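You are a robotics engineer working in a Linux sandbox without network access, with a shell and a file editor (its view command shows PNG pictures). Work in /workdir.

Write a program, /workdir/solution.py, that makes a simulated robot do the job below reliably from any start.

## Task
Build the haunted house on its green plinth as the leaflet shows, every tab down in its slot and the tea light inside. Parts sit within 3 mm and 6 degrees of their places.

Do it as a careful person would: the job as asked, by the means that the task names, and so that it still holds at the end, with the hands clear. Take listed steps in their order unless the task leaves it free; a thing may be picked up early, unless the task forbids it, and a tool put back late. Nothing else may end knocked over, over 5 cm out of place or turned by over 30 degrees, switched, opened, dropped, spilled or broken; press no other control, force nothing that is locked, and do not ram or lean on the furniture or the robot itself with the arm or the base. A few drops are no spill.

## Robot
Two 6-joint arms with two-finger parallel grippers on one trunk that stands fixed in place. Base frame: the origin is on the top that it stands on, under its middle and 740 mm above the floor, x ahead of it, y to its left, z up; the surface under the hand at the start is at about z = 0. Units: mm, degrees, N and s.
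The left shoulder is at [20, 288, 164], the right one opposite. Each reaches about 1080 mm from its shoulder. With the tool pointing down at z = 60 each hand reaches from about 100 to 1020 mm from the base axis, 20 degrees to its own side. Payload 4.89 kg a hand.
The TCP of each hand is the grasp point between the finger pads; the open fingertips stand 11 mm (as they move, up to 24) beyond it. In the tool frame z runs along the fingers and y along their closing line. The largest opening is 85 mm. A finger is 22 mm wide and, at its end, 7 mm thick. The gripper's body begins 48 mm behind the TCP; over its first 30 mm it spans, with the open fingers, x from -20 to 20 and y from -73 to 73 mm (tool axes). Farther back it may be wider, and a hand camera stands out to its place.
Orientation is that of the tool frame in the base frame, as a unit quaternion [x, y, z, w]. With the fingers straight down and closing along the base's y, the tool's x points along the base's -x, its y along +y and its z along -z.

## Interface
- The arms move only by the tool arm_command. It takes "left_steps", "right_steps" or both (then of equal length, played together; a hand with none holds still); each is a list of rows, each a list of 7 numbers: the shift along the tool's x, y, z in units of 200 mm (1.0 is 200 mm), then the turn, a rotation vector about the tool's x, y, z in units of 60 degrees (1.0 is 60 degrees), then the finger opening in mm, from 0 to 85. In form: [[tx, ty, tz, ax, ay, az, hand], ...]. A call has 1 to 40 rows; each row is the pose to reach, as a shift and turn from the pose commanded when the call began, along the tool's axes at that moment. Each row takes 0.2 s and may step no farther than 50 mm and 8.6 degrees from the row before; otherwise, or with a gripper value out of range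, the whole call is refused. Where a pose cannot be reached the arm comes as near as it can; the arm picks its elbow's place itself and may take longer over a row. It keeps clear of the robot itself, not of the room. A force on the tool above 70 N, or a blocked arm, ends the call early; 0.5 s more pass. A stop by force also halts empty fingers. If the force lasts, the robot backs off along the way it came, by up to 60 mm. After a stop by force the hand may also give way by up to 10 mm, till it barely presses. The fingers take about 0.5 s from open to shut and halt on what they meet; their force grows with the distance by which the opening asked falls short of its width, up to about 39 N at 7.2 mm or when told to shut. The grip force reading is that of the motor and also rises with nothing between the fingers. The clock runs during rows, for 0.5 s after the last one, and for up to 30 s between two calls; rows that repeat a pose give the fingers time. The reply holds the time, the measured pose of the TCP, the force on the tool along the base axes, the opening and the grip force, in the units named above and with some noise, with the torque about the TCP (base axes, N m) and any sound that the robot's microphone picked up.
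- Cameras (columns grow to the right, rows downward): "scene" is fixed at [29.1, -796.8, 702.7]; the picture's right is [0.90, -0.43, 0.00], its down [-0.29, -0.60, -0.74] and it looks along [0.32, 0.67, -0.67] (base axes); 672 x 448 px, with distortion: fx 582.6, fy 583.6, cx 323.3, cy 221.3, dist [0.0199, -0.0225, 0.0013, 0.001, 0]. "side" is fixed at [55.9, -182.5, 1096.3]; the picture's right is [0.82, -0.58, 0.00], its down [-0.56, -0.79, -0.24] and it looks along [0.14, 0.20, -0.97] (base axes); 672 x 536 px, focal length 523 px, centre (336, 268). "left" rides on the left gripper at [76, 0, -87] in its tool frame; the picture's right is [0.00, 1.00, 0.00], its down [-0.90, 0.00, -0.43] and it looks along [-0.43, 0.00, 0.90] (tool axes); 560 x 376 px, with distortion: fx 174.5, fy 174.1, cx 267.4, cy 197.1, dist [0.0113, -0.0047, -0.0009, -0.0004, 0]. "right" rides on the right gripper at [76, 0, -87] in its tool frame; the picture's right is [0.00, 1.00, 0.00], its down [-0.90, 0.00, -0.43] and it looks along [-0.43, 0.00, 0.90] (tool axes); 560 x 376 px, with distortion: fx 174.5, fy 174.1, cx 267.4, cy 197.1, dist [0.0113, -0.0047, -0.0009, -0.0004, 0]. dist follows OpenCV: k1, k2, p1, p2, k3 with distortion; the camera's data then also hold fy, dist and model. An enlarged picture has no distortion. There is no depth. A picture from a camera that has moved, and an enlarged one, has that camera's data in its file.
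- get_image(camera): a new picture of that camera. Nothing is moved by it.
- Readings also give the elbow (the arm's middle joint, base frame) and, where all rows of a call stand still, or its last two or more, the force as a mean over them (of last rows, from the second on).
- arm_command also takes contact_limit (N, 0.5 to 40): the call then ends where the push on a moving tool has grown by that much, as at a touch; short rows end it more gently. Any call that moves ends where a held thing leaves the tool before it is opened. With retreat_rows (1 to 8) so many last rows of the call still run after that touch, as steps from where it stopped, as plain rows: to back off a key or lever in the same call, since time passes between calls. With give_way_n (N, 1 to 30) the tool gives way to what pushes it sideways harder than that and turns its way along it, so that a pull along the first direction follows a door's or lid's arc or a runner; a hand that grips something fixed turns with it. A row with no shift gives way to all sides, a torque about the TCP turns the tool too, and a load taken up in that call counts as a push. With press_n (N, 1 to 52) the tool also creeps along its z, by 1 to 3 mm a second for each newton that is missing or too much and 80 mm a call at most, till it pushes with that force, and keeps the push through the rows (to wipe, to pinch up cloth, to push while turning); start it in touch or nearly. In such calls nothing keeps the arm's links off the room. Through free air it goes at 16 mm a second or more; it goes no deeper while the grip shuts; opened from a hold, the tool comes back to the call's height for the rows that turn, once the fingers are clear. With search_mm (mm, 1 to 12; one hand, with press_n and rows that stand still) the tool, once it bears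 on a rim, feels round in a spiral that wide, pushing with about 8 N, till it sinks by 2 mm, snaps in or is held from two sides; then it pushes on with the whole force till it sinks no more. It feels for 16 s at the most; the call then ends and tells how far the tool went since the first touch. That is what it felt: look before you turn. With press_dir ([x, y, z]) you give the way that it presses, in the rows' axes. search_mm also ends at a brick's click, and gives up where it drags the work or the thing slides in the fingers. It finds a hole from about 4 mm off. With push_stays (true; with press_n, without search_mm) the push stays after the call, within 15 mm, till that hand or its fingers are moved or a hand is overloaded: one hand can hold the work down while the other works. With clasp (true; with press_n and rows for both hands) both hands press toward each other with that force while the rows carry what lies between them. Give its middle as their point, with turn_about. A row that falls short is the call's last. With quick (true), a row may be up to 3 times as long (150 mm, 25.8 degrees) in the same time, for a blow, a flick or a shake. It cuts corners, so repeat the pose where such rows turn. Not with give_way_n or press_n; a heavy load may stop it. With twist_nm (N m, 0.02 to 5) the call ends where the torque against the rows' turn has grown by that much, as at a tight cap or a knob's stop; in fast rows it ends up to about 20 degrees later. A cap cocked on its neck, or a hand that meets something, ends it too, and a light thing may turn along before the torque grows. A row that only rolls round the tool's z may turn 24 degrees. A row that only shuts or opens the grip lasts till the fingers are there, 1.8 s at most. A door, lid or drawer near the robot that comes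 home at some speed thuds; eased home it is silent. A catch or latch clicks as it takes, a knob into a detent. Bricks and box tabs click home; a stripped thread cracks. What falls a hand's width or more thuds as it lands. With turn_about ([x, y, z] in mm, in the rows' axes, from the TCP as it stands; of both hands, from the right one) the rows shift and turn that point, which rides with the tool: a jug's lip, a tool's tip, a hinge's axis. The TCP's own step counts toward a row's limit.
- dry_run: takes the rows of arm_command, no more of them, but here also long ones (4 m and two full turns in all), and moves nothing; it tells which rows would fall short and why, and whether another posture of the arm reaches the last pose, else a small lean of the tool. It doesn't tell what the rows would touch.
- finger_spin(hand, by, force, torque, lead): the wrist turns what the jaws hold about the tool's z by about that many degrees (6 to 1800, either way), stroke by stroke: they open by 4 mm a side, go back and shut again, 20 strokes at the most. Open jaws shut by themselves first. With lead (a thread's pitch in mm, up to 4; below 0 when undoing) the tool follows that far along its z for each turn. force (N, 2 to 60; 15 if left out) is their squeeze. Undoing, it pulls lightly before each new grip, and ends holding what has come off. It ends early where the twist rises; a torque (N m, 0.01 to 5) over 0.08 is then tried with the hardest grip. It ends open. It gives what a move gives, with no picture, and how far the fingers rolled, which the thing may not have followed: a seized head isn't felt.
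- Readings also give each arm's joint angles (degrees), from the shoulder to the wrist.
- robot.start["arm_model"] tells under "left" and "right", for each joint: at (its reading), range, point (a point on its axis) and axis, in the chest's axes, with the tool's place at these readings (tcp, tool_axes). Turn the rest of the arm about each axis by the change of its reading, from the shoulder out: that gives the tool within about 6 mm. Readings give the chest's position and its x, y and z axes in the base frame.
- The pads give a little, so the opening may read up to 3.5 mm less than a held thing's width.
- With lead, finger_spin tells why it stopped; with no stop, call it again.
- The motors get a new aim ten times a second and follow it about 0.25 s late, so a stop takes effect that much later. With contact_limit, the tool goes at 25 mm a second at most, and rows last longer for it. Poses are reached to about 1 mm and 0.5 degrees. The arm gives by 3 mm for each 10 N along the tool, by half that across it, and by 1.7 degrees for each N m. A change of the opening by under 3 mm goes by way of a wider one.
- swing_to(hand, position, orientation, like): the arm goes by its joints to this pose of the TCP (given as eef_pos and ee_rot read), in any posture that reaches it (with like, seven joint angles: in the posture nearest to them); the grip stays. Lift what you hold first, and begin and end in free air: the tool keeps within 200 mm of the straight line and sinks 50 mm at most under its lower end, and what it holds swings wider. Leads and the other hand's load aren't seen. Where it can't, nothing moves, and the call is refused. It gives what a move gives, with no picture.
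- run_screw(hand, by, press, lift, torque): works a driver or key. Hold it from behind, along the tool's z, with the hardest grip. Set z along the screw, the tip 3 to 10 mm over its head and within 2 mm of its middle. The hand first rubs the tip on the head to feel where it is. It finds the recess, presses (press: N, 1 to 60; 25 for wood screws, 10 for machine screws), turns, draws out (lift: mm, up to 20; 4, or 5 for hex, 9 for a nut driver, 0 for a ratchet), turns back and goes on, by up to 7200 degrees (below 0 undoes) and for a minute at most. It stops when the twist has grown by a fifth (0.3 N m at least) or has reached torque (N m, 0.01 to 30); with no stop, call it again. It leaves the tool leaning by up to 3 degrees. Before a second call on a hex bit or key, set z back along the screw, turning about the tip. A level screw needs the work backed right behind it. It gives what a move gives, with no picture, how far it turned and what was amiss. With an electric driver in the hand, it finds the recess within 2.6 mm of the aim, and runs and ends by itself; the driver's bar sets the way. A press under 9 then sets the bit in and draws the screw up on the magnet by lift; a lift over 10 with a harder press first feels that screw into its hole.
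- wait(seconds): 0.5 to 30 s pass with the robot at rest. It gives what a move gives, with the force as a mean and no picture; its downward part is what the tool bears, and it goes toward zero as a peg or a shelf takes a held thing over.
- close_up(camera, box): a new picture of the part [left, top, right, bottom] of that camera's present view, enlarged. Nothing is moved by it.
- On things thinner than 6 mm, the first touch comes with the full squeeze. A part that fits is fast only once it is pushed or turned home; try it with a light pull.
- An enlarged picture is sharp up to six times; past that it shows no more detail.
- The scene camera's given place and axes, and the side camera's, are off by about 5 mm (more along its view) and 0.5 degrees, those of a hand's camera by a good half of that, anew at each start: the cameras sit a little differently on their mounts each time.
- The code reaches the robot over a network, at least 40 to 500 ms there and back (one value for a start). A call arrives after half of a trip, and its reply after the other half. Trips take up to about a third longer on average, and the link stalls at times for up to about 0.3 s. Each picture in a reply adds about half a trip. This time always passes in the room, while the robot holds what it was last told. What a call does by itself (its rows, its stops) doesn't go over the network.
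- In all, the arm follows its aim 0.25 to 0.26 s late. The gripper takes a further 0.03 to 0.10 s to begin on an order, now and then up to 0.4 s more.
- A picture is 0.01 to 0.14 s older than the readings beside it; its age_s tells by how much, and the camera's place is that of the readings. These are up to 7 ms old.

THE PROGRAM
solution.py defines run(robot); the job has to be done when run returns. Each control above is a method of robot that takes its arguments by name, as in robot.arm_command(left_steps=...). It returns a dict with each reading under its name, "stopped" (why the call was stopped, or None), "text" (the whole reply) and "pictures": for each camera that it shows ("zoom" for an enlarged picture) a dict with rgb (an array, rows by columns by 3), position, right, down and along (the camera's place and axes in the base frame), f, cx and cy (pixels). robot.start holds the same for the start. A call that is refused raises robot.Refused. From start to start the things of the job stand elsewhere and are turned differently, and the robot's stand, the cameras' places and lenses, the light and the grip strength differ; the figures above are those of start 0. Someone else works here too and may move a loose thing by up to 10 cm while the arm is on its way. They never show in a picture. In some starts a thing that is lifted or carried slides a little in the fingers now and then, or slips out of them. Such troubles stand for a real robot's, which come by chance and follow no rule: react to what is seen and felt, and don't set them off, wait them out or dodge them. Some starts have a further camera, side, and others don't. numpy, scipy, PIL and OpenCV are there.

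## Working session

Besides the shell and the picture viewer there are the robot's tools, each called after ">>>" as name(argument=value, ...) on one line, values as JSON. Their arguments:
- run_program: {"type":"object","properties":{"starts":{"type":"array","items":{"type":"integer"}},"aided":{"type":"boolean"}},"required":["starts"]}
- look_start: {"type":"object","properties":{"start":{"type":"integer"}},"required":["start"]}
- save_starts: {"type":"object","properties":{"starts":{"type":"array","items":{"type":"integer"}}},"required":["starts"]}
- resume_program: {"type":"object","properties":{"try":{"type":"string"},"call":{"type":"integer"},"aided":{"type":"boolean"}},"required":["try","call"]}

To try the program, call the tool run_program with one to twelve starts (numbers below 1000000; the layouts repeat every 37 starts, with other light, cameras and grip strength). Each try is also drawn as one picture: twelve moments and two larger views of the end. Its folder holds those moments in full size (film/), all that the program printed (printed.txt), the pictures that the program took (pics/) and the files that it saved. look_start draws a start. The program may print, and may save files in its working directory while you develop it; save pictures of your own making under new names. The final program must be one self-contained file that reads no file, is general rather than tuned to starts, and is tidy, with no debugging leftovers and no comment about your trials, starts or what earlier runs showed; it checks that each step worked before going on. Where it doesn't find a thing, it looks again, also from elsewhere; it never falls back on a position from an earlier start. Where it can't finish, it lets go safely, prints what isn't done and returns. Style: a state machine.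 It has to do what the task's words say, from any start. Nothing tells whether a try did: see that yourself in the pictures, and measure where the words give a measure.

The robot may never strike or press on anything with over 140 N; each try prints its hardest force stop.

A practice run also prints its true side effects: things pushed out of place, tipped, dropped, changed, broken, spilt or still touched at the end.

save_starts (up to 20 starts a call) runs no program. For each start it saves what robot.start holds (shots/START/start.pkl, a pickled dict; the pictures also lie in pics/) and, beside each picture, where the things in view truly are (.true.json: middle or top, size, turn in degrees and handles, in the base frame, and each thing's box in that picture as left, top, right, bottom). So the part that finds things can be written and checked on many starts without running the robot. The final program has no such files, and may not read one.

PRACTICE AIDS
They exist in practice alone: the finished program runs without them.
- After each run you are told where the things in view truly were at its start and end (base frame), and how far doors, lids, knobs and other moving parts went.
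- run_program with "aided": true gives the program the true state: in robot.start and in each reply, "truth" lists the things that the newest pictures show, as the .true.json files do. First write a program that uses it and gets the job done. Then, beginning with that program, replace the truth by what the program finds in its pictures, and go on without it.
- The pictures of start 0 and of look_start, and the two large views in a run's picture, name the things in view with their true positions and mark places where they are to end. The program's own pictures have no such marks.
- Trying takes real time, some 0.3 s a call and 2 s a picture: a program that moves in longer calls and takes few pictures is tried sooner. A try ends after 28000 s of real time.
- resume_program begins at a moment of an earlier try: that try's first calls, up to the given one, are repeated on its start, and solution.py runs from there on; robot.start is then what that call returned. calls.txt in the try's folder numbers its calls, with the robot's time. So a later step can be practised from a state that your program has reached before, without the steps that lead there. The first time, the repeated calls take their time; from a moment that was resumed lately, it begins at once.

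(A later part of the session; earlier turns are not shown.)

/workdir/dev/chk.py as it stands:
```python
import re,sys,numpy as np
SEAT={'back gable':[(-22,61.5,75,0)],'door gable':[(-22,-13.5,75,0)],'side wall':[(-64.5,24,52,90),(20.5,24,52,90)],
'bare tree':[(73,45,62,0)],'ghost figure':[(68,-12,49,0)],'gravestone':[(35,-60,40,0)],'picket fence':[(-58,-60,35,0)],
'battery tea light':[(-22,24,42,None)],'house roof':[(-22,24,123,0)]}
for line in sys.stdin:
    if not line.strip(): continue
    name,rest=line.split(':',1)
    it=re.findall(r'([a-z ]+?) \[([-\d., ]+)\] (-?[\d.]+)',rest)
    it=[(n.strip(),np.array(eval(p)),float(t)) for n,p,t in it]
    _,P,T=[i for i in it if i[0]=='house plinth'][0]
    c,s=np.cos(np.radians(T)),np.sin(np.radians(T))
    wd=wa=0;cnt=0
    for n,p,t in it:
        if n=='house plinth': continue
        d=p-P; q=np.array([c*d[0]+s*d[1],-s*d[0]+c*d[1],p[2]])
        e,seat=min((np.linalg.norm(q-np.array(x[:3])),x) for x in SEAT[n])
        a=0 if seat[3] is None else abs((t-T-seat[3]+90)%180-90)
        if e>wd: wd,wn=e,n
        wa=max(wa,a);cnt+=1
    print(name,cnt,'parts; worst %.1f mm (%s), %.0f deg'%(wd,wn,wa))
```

View /workdir/runs/036_start643/film.png

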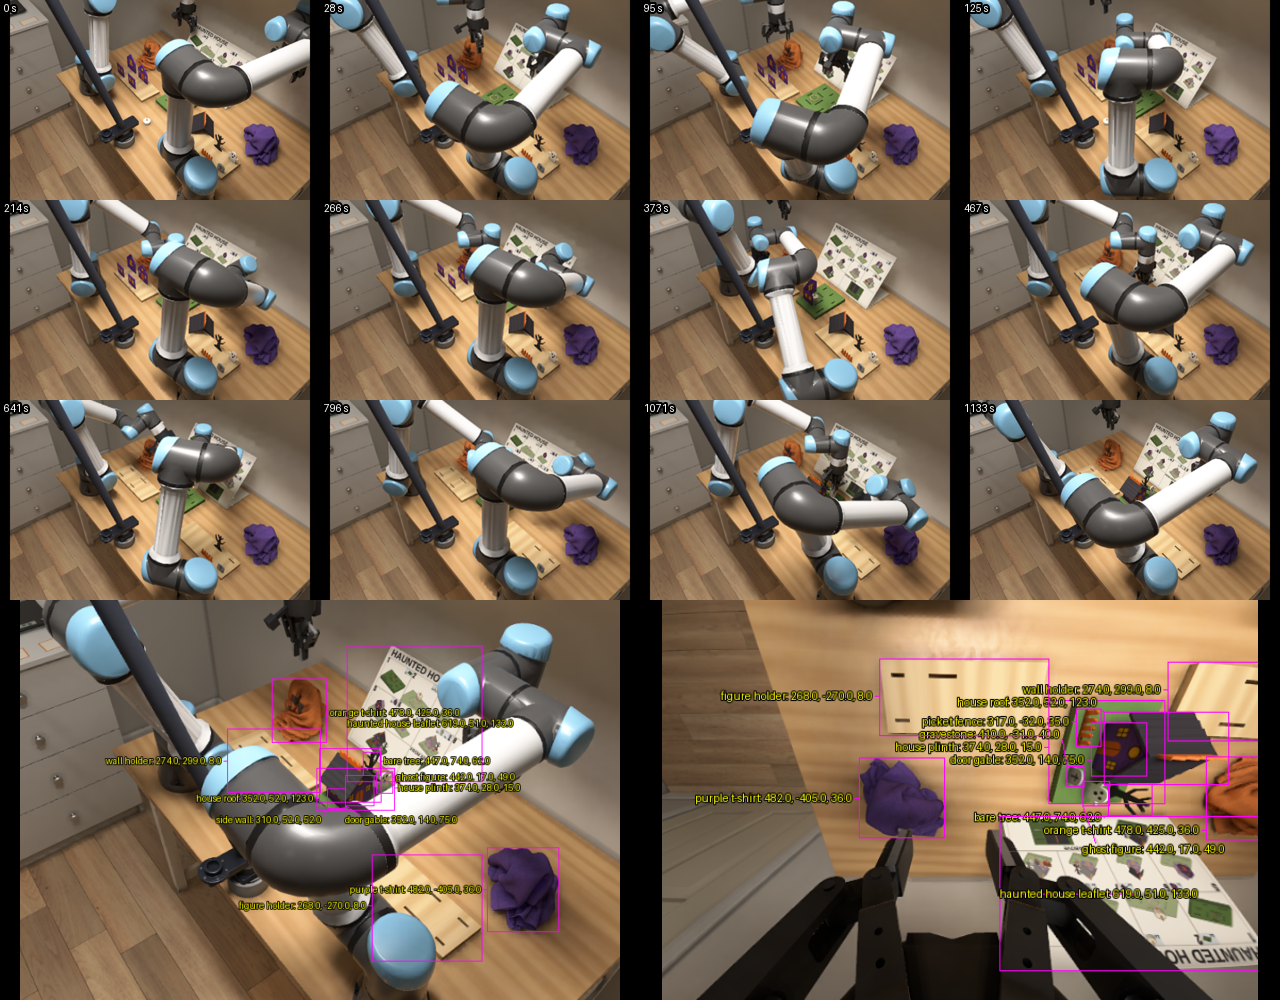

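>>> run_program(starts=[868,982,1096,1209,1320,1442])

```text
start 868: the program ran to its end; ended at 875 s after 413 calls; force stops 0; side effects: none; picture: runs/037_start868/film.png
truly, at the start (base frame, mm): house plinth middle [327.0, 19.0, 15.0], turned -82.0 degrees; back gable middle [310.0, 400.0, 67.0], turned -90.0 degrees; side wall middle [236.0, 400.0, 44.0], turned -90.0 degrees; door gable middle [310.0, 280.0, 67.0], turned -90.0 degrees; bare tree middle [310.0, -315.0, 54.0], turned -90.0 degrees; ghost figure middle [310.0, -398.0, 41.0], turned -90.0 degrees; gravestone middle [236.0, -400.0, 32.0], turned -90.0 degrees; picket fence middle [236.0, -318.0, 27.0], turned -90.0 degrees; side wall middle [236.0, 280.0, 44.0], turned -90.0 degrees; battery tea light middle [404.0, 224.0, 18.0], turned -36.0 degrees; house roof middle [304.0, -174.0, 48.0], turned 4.0 degrees; purple t-shirt middle [482.0, -405.0, 36.0], its own corners (two of the hem, then the upper outer ends) [[483.0, -325.0, 2.0], [493.0, -397.0, 2.0], [390.0, -452.0, 1.0], [565.0, -350.0, 1.0]], the middle of its top edge [469.0, -487.0, 5.0], 19% lying open; haunted house leaflet middle [612.0, -47.0, 133.0], turned -90.0 degrees; orange t-shirt middle [478.0, 425.0, 36.0], its own corners (two of the hem, then the upper outer ends) [[477.0, 346.0, 2.0], [467.0, 418.0, 2.0], [570.0, 472.0, 1.0], [395.0, 370.0, 1.0]], the middle of its top edge [491.0, 507.0, 5.0], 20% lying open; figure holder middle [273.0, -280.0, 8.0], turned -90.0 degrees; wall holder middle [273.0, 300.0, 8.0], turned -90.0 degrees
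truly, at the end (base frame, mm): house plinth middle [327.0, 19.0, 15.0], turned -82.0 degrees; back gable middle [385.0, 50.0, 75.0], turned 98.0 degrees; side wall middle [354.0, 3.0, 52.0], turned -171.0 degrees; door gable middle [311.0, 39.0, 75.0], turned -82.0 degrees; bare tree middle [382.0, -46.0, 62.0], turned 98.0 degrees; ghost figure middle [325.0, -50.0, 49.0], turned 99.0 degrees; gravestone middle [273.0, -24.0, 40.0], turned 98.0 degrees; picket fence middle [260.0, 68.0, 35.0], turned 99.0 degrees; side wall middle [341.0, 86.0, 52.0], turned 8.0 degrees; battery tea light middle [347.0, 44.0, 42.0], turned -65.0 degrees; house roof middle [348.0, 45.0, 123.0], turned -82.0 degrees; purple t-shirt middle [482.0, -405.0, 36.0], its own corners (two of the hem, then the upper outer ends) [[483.0, -325.0, 2.0], [493.0, -397.0, 2.0], [390.0, -452.0, 1.0], [565.0, -350.0, 1.0]], the middle of its top edge [469.0, -487.0, 5.0], 19% lying open; orange t-shirt middle [478.0, 425.0, 36.0], its own corners (two of the hem, then the upper outer ends) [[477.0, 346.0, 2.0], [467.0, 418.0, 2.0], [570.0, 472.0, 1.0], [395.0, 370.0, 1.0]], the middle of its top edge [491.0, 507.0, 5.0], 20% lying open; figure holder middle [274.0, -280.0, 8.0], turned -90.0 degrees; wall holder middle [272.0, 300.0, 8.0], turned -90.0 degrees; haunted house leaflet middle [612.0, -47.0, 133.0], turned -90.0 degrees
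The haunted house is built.

start 982: the program ran to its end; ended at 1188 s after 475 calls; force stops 0; side effects: none; picture: runs/037_start982/film.png
truly, at the start (base frame, mm): house plinth middle [384.0, 63.0, 15.0], turned -150.0 degrees; back gable middle [310.0, 450.0, 67.0], turned -90.0 degrees; side wall middle [236.0, 450.0, 44.0], turned -90.0 degrees; door gable middle [310.0, 330.0, 67.0], turned -90.0 degrees; bare tree middle [310.0, -265.0, 54.0], turned -90.0 degrees; ghost figure middle [310.0, -348.0, 41.0], turned -90.0 degrees; gravestone middle [236.0, -350.0, 32.0], turned -90.0 degrees; picket fence middle [236.0, -268.0, 27.0], turned -90.0 degrees; side wall middle [236.0, 330.0, 44.0], turned -90.0 degrees; battery tea light middle [214.0, 18.0, 18.0], turned 142.0 degrees; house roof middle [240.0, -161.0, 48.0], turned 178.0 degrees; haunted house leaflet middle [627.0, 64.0, 133.0], turned -90.0 degrees; orange t-shirt middle [478.0, 475.0, 36.0], its own corners (two of the hem, then the upper outer ends) [[478.0, 395.0, 2.0], [467.0, 468.0, 2.0], [570.0, 522.0, 1.0], [395.0, 420.0, 1.0]], the middle of its top edge [491.0, 557.0, 5.0], 20% lying open; purple t-shirt middle [482.0, -355.0, 36.0], its own corners (two of the hem, then the upper outer ends) [[482.0, -275.0, 2.0], [493.0, -348.0, 2.0], [390.0, -402.0, 1.0], [565.0, -300.0, 1.0]], the middle of its top edge [469.0, -437.0, 5.0], 19% lying open; wall holder middle [273.0, 350.0, 8.0], turned -90.0 degrees
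truly, at the end (base frame, mm): house plinth middle [384.0, 63.0, 15.0], turned -150.0 degrees; back gable middle [433.0, 20.0, 75.0], turned -151.0 degrees; side wall middle [378.0, 32.0, 52.0], turned 119.0 degrees; door gable middle [396.0, 86.0, 75.0], turned -151.0 degrees; bare tree middle [343.0, -12.0, 62.0], turned -150.0 degrees; ghost figure middle [319.0, 40.0, 49.0], turned -150.0 degrees; gravestone middle [324.0, 98.0, 40.0], turned 29.0 degrees; picket fence middle [404.0, 144.0, 35.0], turned -150.0 degrees; side wall middle [452.0, 74.0, 52.0], turned -61.0 degrees; house roof middle [415.0, 53.0, 123.0], turned -150.0 degrees; purple t-shirt middle [482.0, -355.0, 36.0], its own corners (two of the hem, then the upper outer ends) [[482.0, -275.0, 2.0], [493.0, -348.0, 2.0], [390.0, -402.0, 1.0], [565.0, -300.0, 1.0]], the middle of its top edge [469.0, -437.0, 5.0], 19% lying open; wall holder middle [273.0, 350.0, 8.0], turned -90.0 degrees; figure holder middle [271.0, -230.0, 8.0], turned -90.0 degrees; orange t-shirt middle [478.0, 475.0, 36.0], its own corners (two of the hem, then the upper outer ends) [[478.0, 395.0, 2.0], [467.0, 468.0, 2.0], [570.0, 522.0, 1.0], [395.0, 420.0, 1.0]], the middle of its top edge [491.0, 557.0, 5.0], 20% lying open; haunted house leaflet middle [627.0, 64.0, 133.0], turned -90.0 degrees
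The haunted house is built.

start 1096: the program ran to its end; ended at 864 s after 394 calls; force stops 0; side effects: none; picture: runs/037_start1096/film.png
truly, at the start (base frame, mm): house plinth middle [298.0, 20.0, 15.0], turned -93.0 degrees; back gable middle [310.0, 400.0, 67.0], turned -90.0 degrees; side wall middle [236.0, 400.0, 44.0], turned -90.0 degrees; door gable middle [310.0, 280.0, 67.0], turned -90.0 degrees; bare tree middle [310.0, -315.0, 54.0], turned -90.0 degrees; ghost figure middle [310.0, -398.0, 41.0], turned -90.0 degrees; gravestone middle [236.0, -400.0, 32.0], turned -90.0 degrees; picket fence middle [236.0, -318.0, 27.0], turned -90.0 degrees; side wall middle [236.0, 280.0, 44.0], turned -90.0 degrees; battery tea light middle [342.0, 481.0, 18.0], turned -177.0 degrees; house roof middle [294.0, -192.0, 56.0], turned -26.0 degrees; purple t-shirt middle [482.0, -405.0, 36.0], its own corners (two of the hem, then the upper outer ends) [[482.0, -325.0, 2.0], [493.0, -398.0, 2.0], [390.0, -452.0, 1.0], [565.0, -350.0, 1.0]], the middle of its top edge [469.0, -487.0, 5.0], 19% lying open; haunted house leaflet middle [611.0, -19.0, 133.0], turned -91.0 degrees; figure holder middle [273.0, -280.0, 8.0], turned -90.0 degrees
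truly, at the end (base frame, mm): house plinth middle [298.0, 20.0, 15.0], turned -93.0 degrees; back gable middle [361.0, 38.0, 75.0], turned 87.0 degrees; side wall middle [321.0, -2.0, 52.0], turned 177.0 degrees; door gable middle [286.0, 43.0, 75.0], turned -93.0 degrees; bare tree middle [338.0, -56.0, 62.0], turned 87.0 degrees; ghost figure middle [282.0, -47.0, 49.0], turned 87.0 degrees; gravestone middle [236.0, -11.0, 40.0], turned 86.0 degrees; picket fence middle [241.0, 81.0, 35.0], turned 87.0 degrees; side wall middle [326.0, 83.0, 52.0], turned -4.0 degrees; battery tea light middle [324.0, 41.0, 42.0], turned 121.0 degrees; house roof middle [324.0, 41.0, 123.0], turned -94.0 degrees; purple t-shirt middle [482.0, -405.0, 36.0], its own corners (two of the hem, then the upper outer ends) [[482.0, -325.0, 2.0], [493.0, -398.0, 2.0], [390.0, -452.0, 1.0], [565.0, -350.0, 1.0]], the middle of its top edge [469.0, -487.0, 5.0], 19% lying open; orange t-shirt middle [478.0, 425.0, 36.0], its own corners (two of the hem, then the upper outer ends) [[478.0, 345.0, 2.0], [467.0, 418.0, 2.0], [570.0, 472.0, 1.0], [395.0, 370.0, 1.0]], the middle of its top edge [491.0, 507.0, 5.0], 20% lying open; figure holder middle [273.0, -281.0, 8.0], turned -90.0 degrees; wall holder middle [274.0, 300.0, 8.0], turned -90.0 degrees; haunted house leaflet middle [611.0, -19.0, 133.0], turned -91.0 degrees
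The haunted house is built.

start 1209: the program ran to its end; ended at 926 s after 389 calls; force stops 0; side effects: none; picture: runs/037_start1209/film.png
truly, at the start (base frame, mm): house plinth middle [373.0, 1.0, 15.0], turned 9.0 degrees; back gable middle [309.0, 393.0, 67.0], turned -97.0 degrees; side wall middle [235.0, 402.0, 44.0], turned -97.0 degrees; door gable middle [295.0, 274.0, 67.0], turned -97.0 degrees; bare tree middle [310.0, -315.0, 54.0], turned -90.0 degrees; ghost figure middle [310.0, -398.0, 41.0], turned -90.0 degrees; gravestone middle [236.0, -400.0, 32.0], turned -90.0 degrees; picket fence middle [236.0, -318.0, 27.0], turned -90.0 degrees; side wall middle [221.0, 282.0, 44.0], turned -97.0 degrees; battery tea light middle [146.0, 0.0, 18.0], turned -90.0 degrees; house roof middle [160.0, -231.0, 48.0], turned 87.0 degrees; haunted house leaflet middle [610.0, 38.0, 133.0], turned -90.0 degrees; purple t-shirt middle [482.0, -405.0, 36.0], its own corners (two of the hem, then the upper outer ends) [[482.0, -325.0, 2.0], [493.0, -398.0, 2.0], [390.0, -452.0, 1.0], [565.0, -350.0, 1.0]], the middle of its top edge [469.0, -487.0, 5.0], 19% lying open; orange t-shirt middle [478.0, 425.0, 36.0], its own corners (two of the hem, then the upper outer ends) [[478.0, 345.0, 2.0], [467.0, 418.0, 2.0], [570.0, 472.0, 1.0], [395.0, 370.0, 1.0]], the middle of its top edge [491.0, 507.0, 5.0], 20% lying open; figure holder middle [273.0, -280.0, 8.0], turned -90.0 degrees; wall holder middle [260.0, 298.0, 8.0], turned -97.0 degrees
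truly, at the end (base frame, mm): house plinth middle [373.0, 1.0, 15.0], turned 9.0 degrees; back gable middle [341.0, 58.0, 75.0], turned -171.0 degrees; side wall middle [389.0, 28.0, 52.0], turned -81.0 degrees; door gable middle [353.0, -16.0, 75.0], turned -171.0 degrees; bare tree middle [438.0, 57.0, 62.0], turned 10.0 degrees; ghost figure middle [443.0, 0.0, 49.0], turned -170.0 degrees; gravestone middle [418.0, -52.0, 40.0], turned -171.0 degrees; picket fence middle [326.0, -68.0, 35.0], turned -171.0 degrees; side wall middle [306.0, 14.0, 52.0], turned 100.0 degrees; battery tea light middle [348.0, 21.0, 42.0], turned -66.0 degrees; house roof middle [347.0, 21.0, 123.0], turned 9.0 degrees; purple t-shirt middle [482.0, -405.0, 36.0], its own corners (two of the hem, then the upper outer ends) [[482.0, -325.0, 2.0], [493.0, -398.0, 2.0], [390.0, -452.0, 1.0], [565.0, -350.0, 1.0]], the middle of its top edge [469.0, -487.0, 5.0], 19% lying open; orange t-shirt middle [478.0, 425.0, 36.0], its own corners (two of the hem, then the upper outer ends) [[478.0, 345.0, 2.0], [467.0, 418.0, 2.0], [570.0, 472.0, 1.0], [395.0, 370.0, 1.0]], the middle of its top edge [491.0, 507.0, 5.0], 20% lying open; figure holder middle [273.0, -280.0, 8.0], turned -90.0 degrees; wall holder middle [260.0, 298.0, 8.0], turned -97.0 degrees; haunted house leaflet middle [610.0, 38.0, 133.0], turned -90.0 degrees
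The haunted house is built.

start 1320: the program ran to its end; ended at 1112 s after 478 calls; force stops 0; side effects: none; picture: runs/037_start1320/film.png
truly, at the start (base frame, mm): house plinth middle [373.0, 1.0, 15.0], turned 9.0 degrees; back gable middle [309.0, 393.0, 67.0], turned -97.0 degrees; side wall middle [235.0, 402.0, 44.0], turned -97.0 degrees; door gable middle [295.0, 274.0, 67.0], turned -97.0 degrees; bare tree middle [310.0, -315.0, 54.0], turned -90.0 degrees; ghost figure middle [310.0, -398.0, 41.0], turned -90.0 degrees; gravestone middle [236.0, -400.0, 32.0], turned -90.0 degrees; picket fence middle [236.0, -318.0, 27.0], turned -90.0 degrees; side wall middle [221.0, 282.0, 44.0], turned -97.0 degrees; battery tea light middle [146.0, 0.0, 18.0], turned -90.0 degrees; house roof middle [160.0, -231.0, 48.0], turned 87.0 degrees; haunted house leaflet middle [610.0, 38.0, 133.0], turned -90.0 degrees; purple t-shirt middle [482.0, -405.0, 36.0], its own corners (two of the hem, then the upper outer ends) [[482.0, -325.0, 2.0], [493.0, -398.0, 2.0], [390.0, -452.0, 1.0], [565.0, -350.0, 1.0]], the middle of its top edge [469.0, -487.0, 5.0], 19% lying open; orange t-shirt middle [478.0, 425.0, 36.0], its own corners (two of the hem, then the upper outer ends) [[478.0, 345.0, 2.0], [467.0, 418.0, 2.0], [570.0, 472.0, 1.0], [395.0, 370.0, 1.0]], the middle of its top edge [491.0, 507.0, 5.0], 20% lying open; wall holder middle [260.0, 298.0, 8.0], turned -97.0 degrees
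truly, at the end (base frame, mm): house plinth middle [373.0, 1.0, 15.0], turned 9.0 degrees; back gable middle [342.0, 58.0, 75.0], turned -171.0 degrees; side wall middle [390.0, 28.0, 52.0], turned -81.0 degrees; door gable middle [354.0, -16.0, 75.0], turned -171.0 degrees; bare tree middle [438.0, 57.0, 62.0], turned 9.0 degrees; ghost figure middle [443.0, 0.0, 49.0], turned -170.0 degrees; gravestone middle [417.0, -53.0, 40.0], turned -170.0 degrees; picket fence middle [326.0, -67.0, 35.0], turned -171.0 degrees; side wall middle [306.0, 14.0, 52.0], turned 99.0 degrees; battery tea light middle [348.0, 21.0, 42.0], turned -113.0 degrees; house roof middle [348.0, 22.0, 123.0], turned 9.0 degrees; purple t-shirt middle [482.0, -405.0, 36.0], its own corners (two of the hem, then the upper outer ends) [[482.0, -325.0, 2.0], [493.0, -398.0, 2.0], [390.0, -452.0, 1.0], [565.0, -350.0, 1.0]], the middle of its top edge [469.0, -487.0, 5.0], 19% lying open; orange t-shirt middle [478.0, 425.0, 36.0], its own corners (two of the hem, then the upper outer ends) [[478.0, 345.0, 2.0], [467.0, 418.0, 2.0], [570.0, 472.0, 1.0], [395.0, 370.0, 1.0]], the middle of its top edge [491.0, 507.0, 5.0], 20% lying open; figure holder middle [273.0, -280.0, 8.0], turned -90.0 degrees; wall holder middle [260.0, 298.0, 8.0], turned -97.0 degrees; haunted house leaflet middle [610.0, 38.0, 133.0], turned -90.0 degrees
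The haunted house is built.

start 1442: the program ran to its end; ended at 891 s after 410 calls; force stops 0; side effects: none; picture: runs/037_start1442/film.png
truly, at the start (base frame, mm): house plinth middle [316.0, 9.0, 15.0], turned -89.0 degrees; back gable middle [310.0, 400.0, 67.0], turned -90.0 degrees; side wall middle [236.0, 400.0, 44.0], turned -90.0 degrees; door gable middle [310.0, 280.0, 67.0], turned -90.0 degrees; bare tree middle [310.0, -315.0, 54.0], turned -90.0 degrees; ghost figure middle [310.0, -398.0, 41.0], turned -90.0 degrees; gravestone middle [236.0, -400.0, 32.0], turned -90.0 degrees; picket fence middle [236.0, -318.0, 27.0], turned -90.0 degrees; side wall middle [236.0, 280.0, 44.0], turned -90.0 degrees; battery tea light middle [287.0, 498.0, 18.0], turned 94.0 degrees; house roof middle [329.0, -171.0, 48.0], turned 177.0 degrees; purple t-shirt middle [482.0, -405.0, 36.0], its own corners (two of the hem, then the upper outer ends) [[483.0, -325.0, 2.0], [493.0, -397.0, 2.0], [390.0, -452.0, 1.0], [565.0, -350.0, 1.0]], the middle of its top edge [469.0, -487.0, 5.0], 19% lying open; figure holder middle [273.0, -280.0, 8.0], turned -90.0 degrees; orange t-shirt middle [478.0, 425.0, 36.0], its own corners (two of the hem, then the upper outer ends) [[477.0, 346.0, 2.0], [467.0, 418.0, 2.0], [570.0, 472.0, 1.0], [395.0, 370.0, 1.0]], the middle of its top edge [491.0, 507.0, 5.0], 20% lying open; haunted house leaflet middle [597.0, 29.0, 133.0], turned -95.0 degrees
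truly, at the end (base frame, mm): house plinth middle [316.0, 9.0, 15.0], turned -89.0 degrees; back gable middle [377.0, 33.0, 75.0], turned 91.0 degrees; side wall middle [341.0, -11.0, 52.0], turned -178.0 degrees; door gable middle [302.0, 31.0, 75.0], turned -89.0 degrees; bare tree middle [363.0, -63.0, 62.0], turned 92.0 degrees; ghost figure middle [306.0, -59.0, 49.0], turned 91.0 degrees; gravestone middle [257.0, -28.0, 40.0], turned 91.0 degrees; picket fence middle [255.0, 66.0, 35.0], turned 92.0 degrees; side wall middle [339.0, 74.0, 52.0], turned 1.0 degrees; battery tea light middle [340.0, 32.0, 42.0], turned 6.0 degrees; house roof middle [340.0, 32.0, 123.0], turned 91.0 degrees; purple t-shirt middle [482.0, -405.0, 36.0], its own corners (two of the hem, then the upper outer ends) [[483.0, -325.0, 2.0], [493.0, -397.0, 2.0], [390.0, -452.0, 1.0], [565.0, -350.0, 1.0]], the middle of its top edge [469.0, -487.0, 5.0], 19% lying open; orange t-shirt middle [478.0, 425.0, 36.0], its own corners (two of the hem, then the upper outer ends) [[477.0, 346.0, 2.0], [467.0, 418.0, 2.0], [570.0, 472.0, 1.0], [395.0, 370.0, 1.0]], the middle of its top edge [491.0, 507.0, 5.0], 20% lying open; figure holder middle [273.0, -280.0, 8.0], turned -90.0 degrees; wall holder middle [272.0, 300.0, 8.0], turned -90.0 degrees; haunted house leaflet middle [597.0, 29.0, 133.0], turned -95.0 degrees
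The haunted house is built.
```

View /workdir/runs/036_start223/film.png

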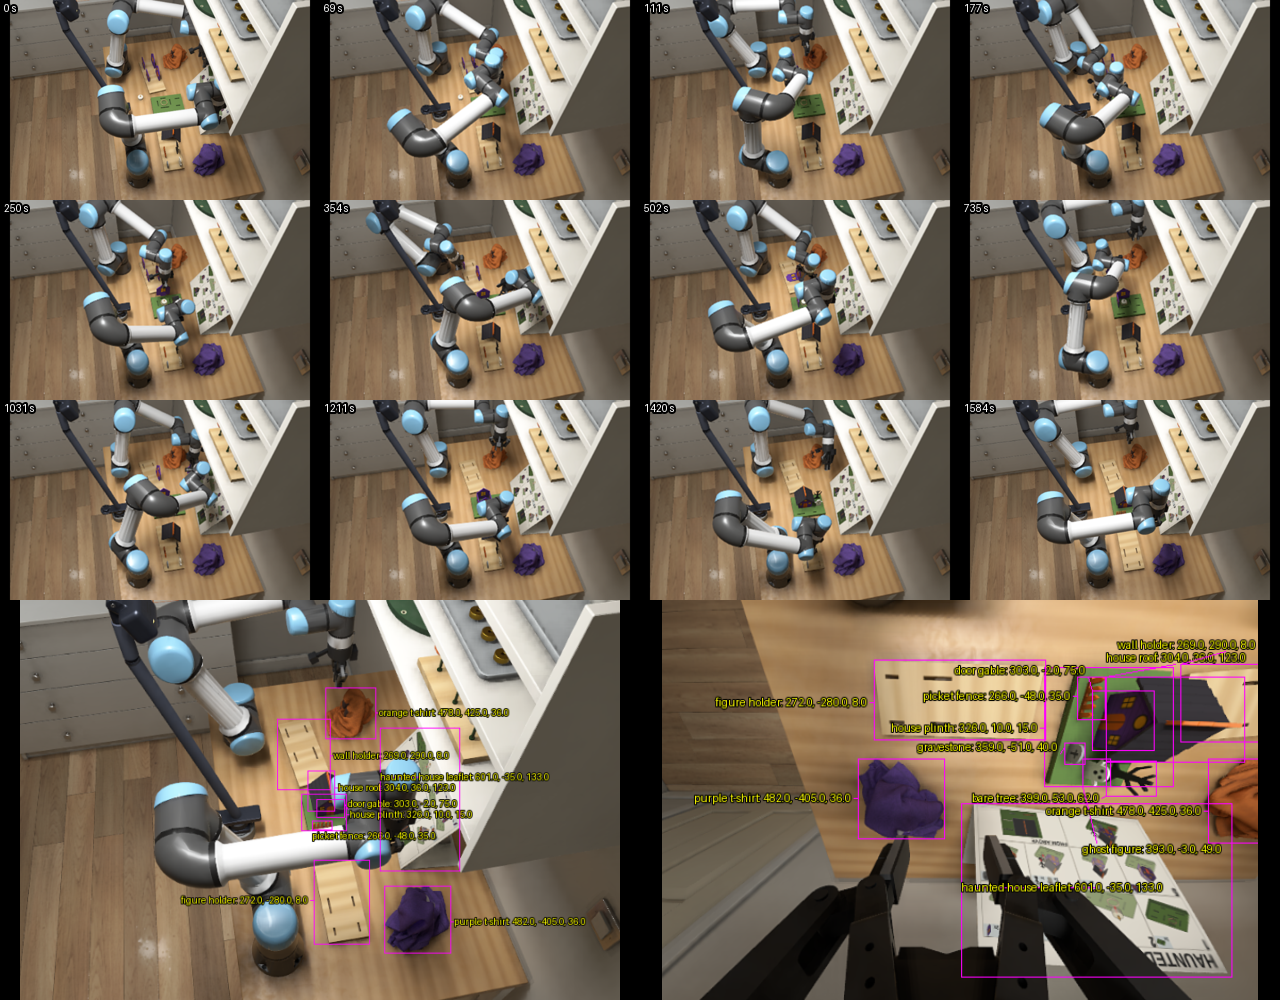

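```bash
cd /workdir && python3 dev/chk.py <<'EOF'
868: house plinth [327,19,15] -82; back gable [385,50,75] 98; side wall [354,3,52] -171; door gable [311,39,75] -82; bare tree [382,-46,62] 98; ghost figure [325,-50,49] 99; gravestone [273,-24,40] 98; picket fence [260,68,35] 99; side wall [341,86,52] 8; battery tea light [347,44,42] -65; house roof [348,45,123] -82
982: house plinth [384,63,15] -150; back gable [433,20,75] -151; side wall [378,32,52] 119; door gable [396,86,75] -151; bare tree [343,-12,62] -150; ghost figure [319,40,49] -150; gravestone [324,98,40] 29; picket fence [404,144,35] -150; side wall [452,74,52] -61; house roof [415,53,123] -150
1096: house plinth [298,20,15] -93; back gable [361,38,75] 87; side wall [321,-2,52] 177; door gable [286,43,75] -93; bare tree [338,-56,62] 87; ghost figure [282,-47,49] 87; gravestone [236,-11,40] 86; picket fence [241,81,35] 87; side wall [326,83,52] -4; battery tea light [324,41,42] 121; house roof [324,41,123] -94
1209: house plinth [373,1,15] 9; back gable [341,58,75] -171; side wall [389,28,52] -81; door gable [353,-16,75] -171; bare tree [438,57,62] 10; ghost figure [443,0,49] -170; gravestone [418,-52,40] -171; picket fence [326,-68,35] -171; side wall [306,14,52] 100; battery tea light [348,21,42] -66; house roof [347,21,123] 9
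1320: house plinth [373,1,15] 9; back gable [342,58,75] -171; side wall [390,28,52] -81; door gable [354,-16,75] -171; bare tree [438,57,62] 9; ghost figure [443,0,49] -170; gravestone [417,-53,40] -170; picket fence [326,-67,35] -171; side wall [306,14,52] 99; battery tea light [348,21,42] -113; house roof [348,22,123] 9
1442: house plinth [316,9,15] -89; back gable [377,33,75] 91; side wall [341,-11,52] -178; door gable [302,31,75] -89; bare tree [363,-63,62] 92; ghost figure [306,-59,49] 91; gravestone [257,-28,40] 91; picket fence [255,66,35] 92; side wall [339,74,52] 1; battery tea light [340,32,42] 6; house roof [340,32,123] 91
EOF
ls runs/037_start982/pics | wc -l; ls runs/037_start982/pics | head -20; ls runs/037_start982/film; awk '{print $4}' runs/037_start982/calls.txt | sort | uniq -c; awk 'NF>4' runs/036_start223/calls.txt | head; cat dev/hook.py
```

```text
868 10 parts; worst 1.1 mm (bare tree), 1 deg
982 9 parts; worst 1.1 mm (back gable), 1 deg
1096 10 parts; worst 1.3 mm (bare tree), 1 deg
1209 10 parts; worst 1.3 mm (gravestone), 1 deg
1320 10 parts; worst 1.0 mm (ghost figure), 1 deg
1442 10 parts; worst 1.0 mm (gravestone), 1 deg
272
000_left.json
000_left.png
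000_right.json
000_right.png
000_scene.json
000_scene.png
000_side.json
000_side.png
004_zoom.json
004_zoom.png
008_zoom.json
008_zoom.png
010_zoom.json
010_zoom.png
014_zoom.json
014_zoom.png
018_zoom.json
018_zoom.png
021_zoom.json
021_zoom.png
00_0s.png
01_70s.png
02_97s.png
03_169s.png
04_209s.png
05_294s.png
06_371s.png
07_522s.png
08_647s.png
09_902s.png
10_1060s.png
11_1188s.png
    332 arm_command
    132 close_up
     11 dry_run
import pickle, time, sys, traceback
np.set_printoptions(precision=2,suppress=True,linewidth=200)
DEV=dict(t=0,pics=[],truth={},calls=0,state='')
def tilt_of(pose): return np.degrees(np.arccos(np.clip(pose[2,2],-1,1)))
def say(*a):
    with open('log.txt','a') as f: print('%5.0f c%d'%(DEV['t'],DEV['calls']),*a,file=f)
class Spy:
    def __init__(s,r): s.r=r; s.start=r.start; s.Refused=r.Refused
    def __getattr__(s,n):
        f=getattr(s.r,n)
        def g(**k):
            r=f(**k); DEV['calls']+=1; DEV['t']=r.get('time_s',DEV['t'])
            if r.get('truth'):
                for t in r['truth']: DEV['truth'][t['name']]=t
            if n=='close_up': DEV['z']=r['pictures']['zoom']
            extra=[l for l in r['text'].split('\n') if not l.startswith(('left_','right_','chest','time_s','truth','stopped in','hardest','stops so far','head pan')) and 'joints allow' not in l] if n!='close_up' else []
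            if r.get('stopped') or extra and 'every row is in reach' not in extra: say('      !',n,{a:b for a,b in k.items() if 'steps' not in a and a!='press_dir'},r.get('stopped'),'|'.join(extra)[:300])
            return r
        return g
_photo=Hand.photograph
def photograph(self,*a,**k):
    p=_photo(self,*a,**k); z=DEV['z']; p.number=len(DEV['pics']); DEV['pics'].append(1)
    e=dict(tag=DEV['state'],hand=self.name,data=dict(z,rgb=cv2.imencode('.png',np.asarray(z['rgb']))[1]),tool=p.tool,spheres=p.spheres,mount=self.camera.mount,wood=self.camera.wood)
    with open('pics.pkl','ab') as f: pickle.dump(e,f)
    return p
Hand.photograph=photograph
_fit=fit
def name_of(shape):
    for k in STEPS:
        if k.shape.prisms[0].outline is shape.prisms[0].outline: return k.name
    return 'leaflet' if shape is LEAFLET else 'plinth' if shape.prisms[0] is PLINTH.prisms[0] else 'holder'
def fit(shape,guess,pictures,spread,others=(),*a,**k):
    t=time.process_time(); m=_fit(shape,guess,pictures,spread,others,*a,**k)
    if len(pictures)<4: say('    fit',name_of(shape),[p.number for p in pictures],'sup %.2f/%.2f n%d'%(m.support,m.sharpness,m.count),'at',m.pose[:3,3].round(1),'yaw %.1f tilt %.1f'%(yaw_of(m.pose),tilt_of(m.pose)),'d',untwist(inverse(guess)@m.pose).round(1))
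    with open('fits.pkl','ab') as f: pickle.dump(dict(name=name_of(shape),frame=shape.prisms[0].frame,guess=guess,pose=m.pose,spread=spread,support=m.support,sharpness=m.sharpness,count=m.count,pics=[p.number for p in pictures],tools=[p.tool for p in pictures],mounts=[p.camera.mount for p in pictures],others=[(name_of(b.shape),b.pose) for b in others],state=DEV['state']),f)
    return m
_find=Finder.find
def find(self,pictures,shape,last,*a):
    t=time.process_time(); m=_find(self,pictures,shape,last,*a)
    say('    find',name_of(shape),'%d-%d'%(pictures[0].number,pictures[-1].number),'sup %.2f/%.2f n%d'%(m.support,m.sharpness,m.count),*(() if m.pose is None else ('at',Body(shape,m.pose).centre.round(1),'yaw %.1f tilt %.1f'%(yaw_of(m.pose),tilt_of(m.pose)))),'' if last is None or m.pose is None else 'moved %.1f'%length(m.pose[:3,3]-last[:3,3]),'%.1fs'%(time.process_time()-t))
    return m
Finder.find=find
def snapshot(b):
    sc=b.scene
    return dict(table=sc.table,stands=[(h.pose,{k.name:v for k,v in h.seats.items()}) for h in sc.stands],parts={k.name:p.pose for k,p in sc.parts.items()},leaflet=sc.leaflet.pose,cloths=[c.pose for c in sc.cloths],overviews=b.finder.overviews,
      hands=[dict(mount=h.camera.mount,wood=h.camera.wood,pose=h.pose,aim=h.aim,grip=h.grip,opening=h.opening,load=h.load and h.load.pose) for h in b.hands],kind=b.kind and b.kind.name,hand=b.hand and b.hand.name,grasp=b.grasp and vars(b.grasp),variant=b.variant,flags=(b.finder.calibrated,b.watched,b.reviewed,b.tries_in_hand),dropped=set(DEV.get('dropped',())),taken={k.name:v for k,v in sc.taken_from.items()})
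def restore(b,s):
    sc=b.scene; K={k.name:k for k in STEPS}
    sc.table=s['table']; sc.leaflet.pose=s['leaflet']; sc.wall.pose=None if s['leaflet'] is None else shift(s['leaflet'][0,3]); b.finder.overviews=s['overviews']; DEV['dropped']=set(s['dropped'])
    for h,p in zip(sc.cloths,s['cloths']): h.pose=p
    for h,(p,seats) in zip(sc.stands,s['stands']): h.pose=p; h.seats={K[n]:v for n,v in seats.items()}
    for n,p in s['parts'].items(): sc.parts[K[n]].pose=p
    sc.taken_from={K[n]:p for n,p in s.get('taken',{}).items()}
    b.kind=K.get(s['kind']); b.variant=s['variant']; b.finder.calibrated,b.watched,b.reviewed,b.tries_in_hand=s['flags']; b.grasp=s['grasp'] and Grasp(**s['grasp'])
    for h,d in zip(b.hands,s['hands']):
        h.camera.mount,h.camera.wood,h.pose,h.aim,h.grip,h.opening=d['mount'],d['wood'],d['pose'],d['aim'],d['grip'],d['opening']
        h.load=None if d['load'] is None else Body(b.kind.shape,d['load'])
        if h.name==s['hand']: b.hand=h
def wrap(name):
    f=getattr(Builder,name)
    def g(self):
        DEV['state']=name+' '+(self.kind.name if self.kind else ''); say(DEV['state'].upper())
        with open('states.pkl','ab') as o: pickle.dump(dict(call=DEV['calls'],state=name,npics=len(DEV['pics']),**snapshot(self)),o)
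        try: r=f(self)
        except Exception as e:
            if not isinstance(e,Setback): say('  SETBACK EXC',traceback.format_exc())
            say('  SETBACK',e); DEV.setdefault('setbacks',[]).append('%s: %s'%(DEV['state'],e))
            if len(DEV['setbacks'])>OPT.get('most',12): print('DEV ABORT',DEV['setbacks']); return State.DONE
            raise
        if name=='survey': say('  mounts',[untwist(inverse(CAMERA_MOUNT)@h.camera.mount) for h in self.hands],'plinth',self.scene.plinth.pose[:3,3],'leaflet',untwist(self.scene.leaflet.pose).round(),'cloths',[None if c.pose is None else c.pose[:2,3] for c in self.scene.cloths])
        if name=='check' and OPT.get('until')==self.kind.name: return State.DONE
        return r
    setattr(Builder,name,g)
for st in State:
    if st is not State.DONE: wrap(st.name.lower())
def wrap_plan(name):
    f=getattr(Planner,name)
    def plan(self,*a,**k):
        t=time.process_time(); p=f(self,*a,**k)
        if p: say('  '+name,p.hand.name,'direct' if p.direct else 'indirect','cost %.1f w%d o%d d%d'%(p.cost,p.grasp.width,p.grasp.opening,p.grasp.depth),'tcp',p.grasp.pose[:3,3].round(1),'along',p.grasp.pose[:3,2],'at',(p.pose@p.grasp.pose)[:3,3].round(),'lean %d'%(180-tilt_of(p.pose@p.grasp.pose)),'%.1fs'%(time.process_time()-t))
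        return p
    setattr(Planner,name,plan)
wrap_plan('picking'); wrap_plan('handover')
_cmd=Hand.command
def command(self,poses,**o):
    b=DEV['b']; grip=self.grip
    if self.load and self is b.hand and DEV['state'].startswith('carry') and b.kind.name in OPT.get('drop',()) and b.kind.name not in DEV.setdefault('dropped',set()) and len(poses)>3:
        DEV['dropped'].add(b.kind.name); n=max(1,int(len(poses)*DEV['random'].uniform(*OPT.get('when',(0,.7))))); poses=poses[:n+1]
        rows=self.rows(poses)
        for r in rows[-2:]: r[-1]=min(85.,self.opening+14.)
        r=self.robot.arm_command(**{self.name+'_steps':rows}); self.read(r); self.aim=self.pose; say('  DEV DROP at',self.pose[:3,3])
        poses=[self.aim]*4
    try: r=_cmd(self,poses,**o)
    finally:
        if DEV['state'].startswith('seat') and self.load: say('    ',{k:v for k,v in o.items() if k!='press_dir'},'off',b.offset(),'F',self.force,'open',self.opening)
        if DEV['state'].startswith(('pick','hand_over')) and grip==0 and len(poses)==3: say('     shut',self.name,self.opening,'F',self.force,self.other.force)
    if not r and 'press_n' not in o: say('      short',self.name,untwist(inverse(poses[-1])@self.pose),self.pose[:3,3],self.force)
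    return r
Hand.command=command
OPT={}
def run(robot):
    spy=Spy(robot)
    if 'resume' in OPT:
        spy.start=dict(robot.wait(seconds=0.5)); spy.start['pictures']={n:robot.get_image(camera=n)['pictures'][n] for n in ('left','right')}
    b=DEV['b']=Builder(spy); DEV['random']=np.random.default_rng(int(abs(b.hands[0].pose[0,3])*10)+OPT.get('seed',0))
    if 'resume' in OPT:
        R=OPT['resume']; f=open(R[0],'rb')
        while True:
            s=pickle.load(f)
            if s['call']==R[1] and (len(R)<3 or s['state']==R[2]): break
        restore(b,s); DEV['calls']=s['call']; Builder.survey=lambda self,old=Builder.survey: (setattr(Builder,'survey',old),State[s['state'].upper()])[1]
    b.run()
    print('setbacks:',DEV.get('setbacks',[]))
```

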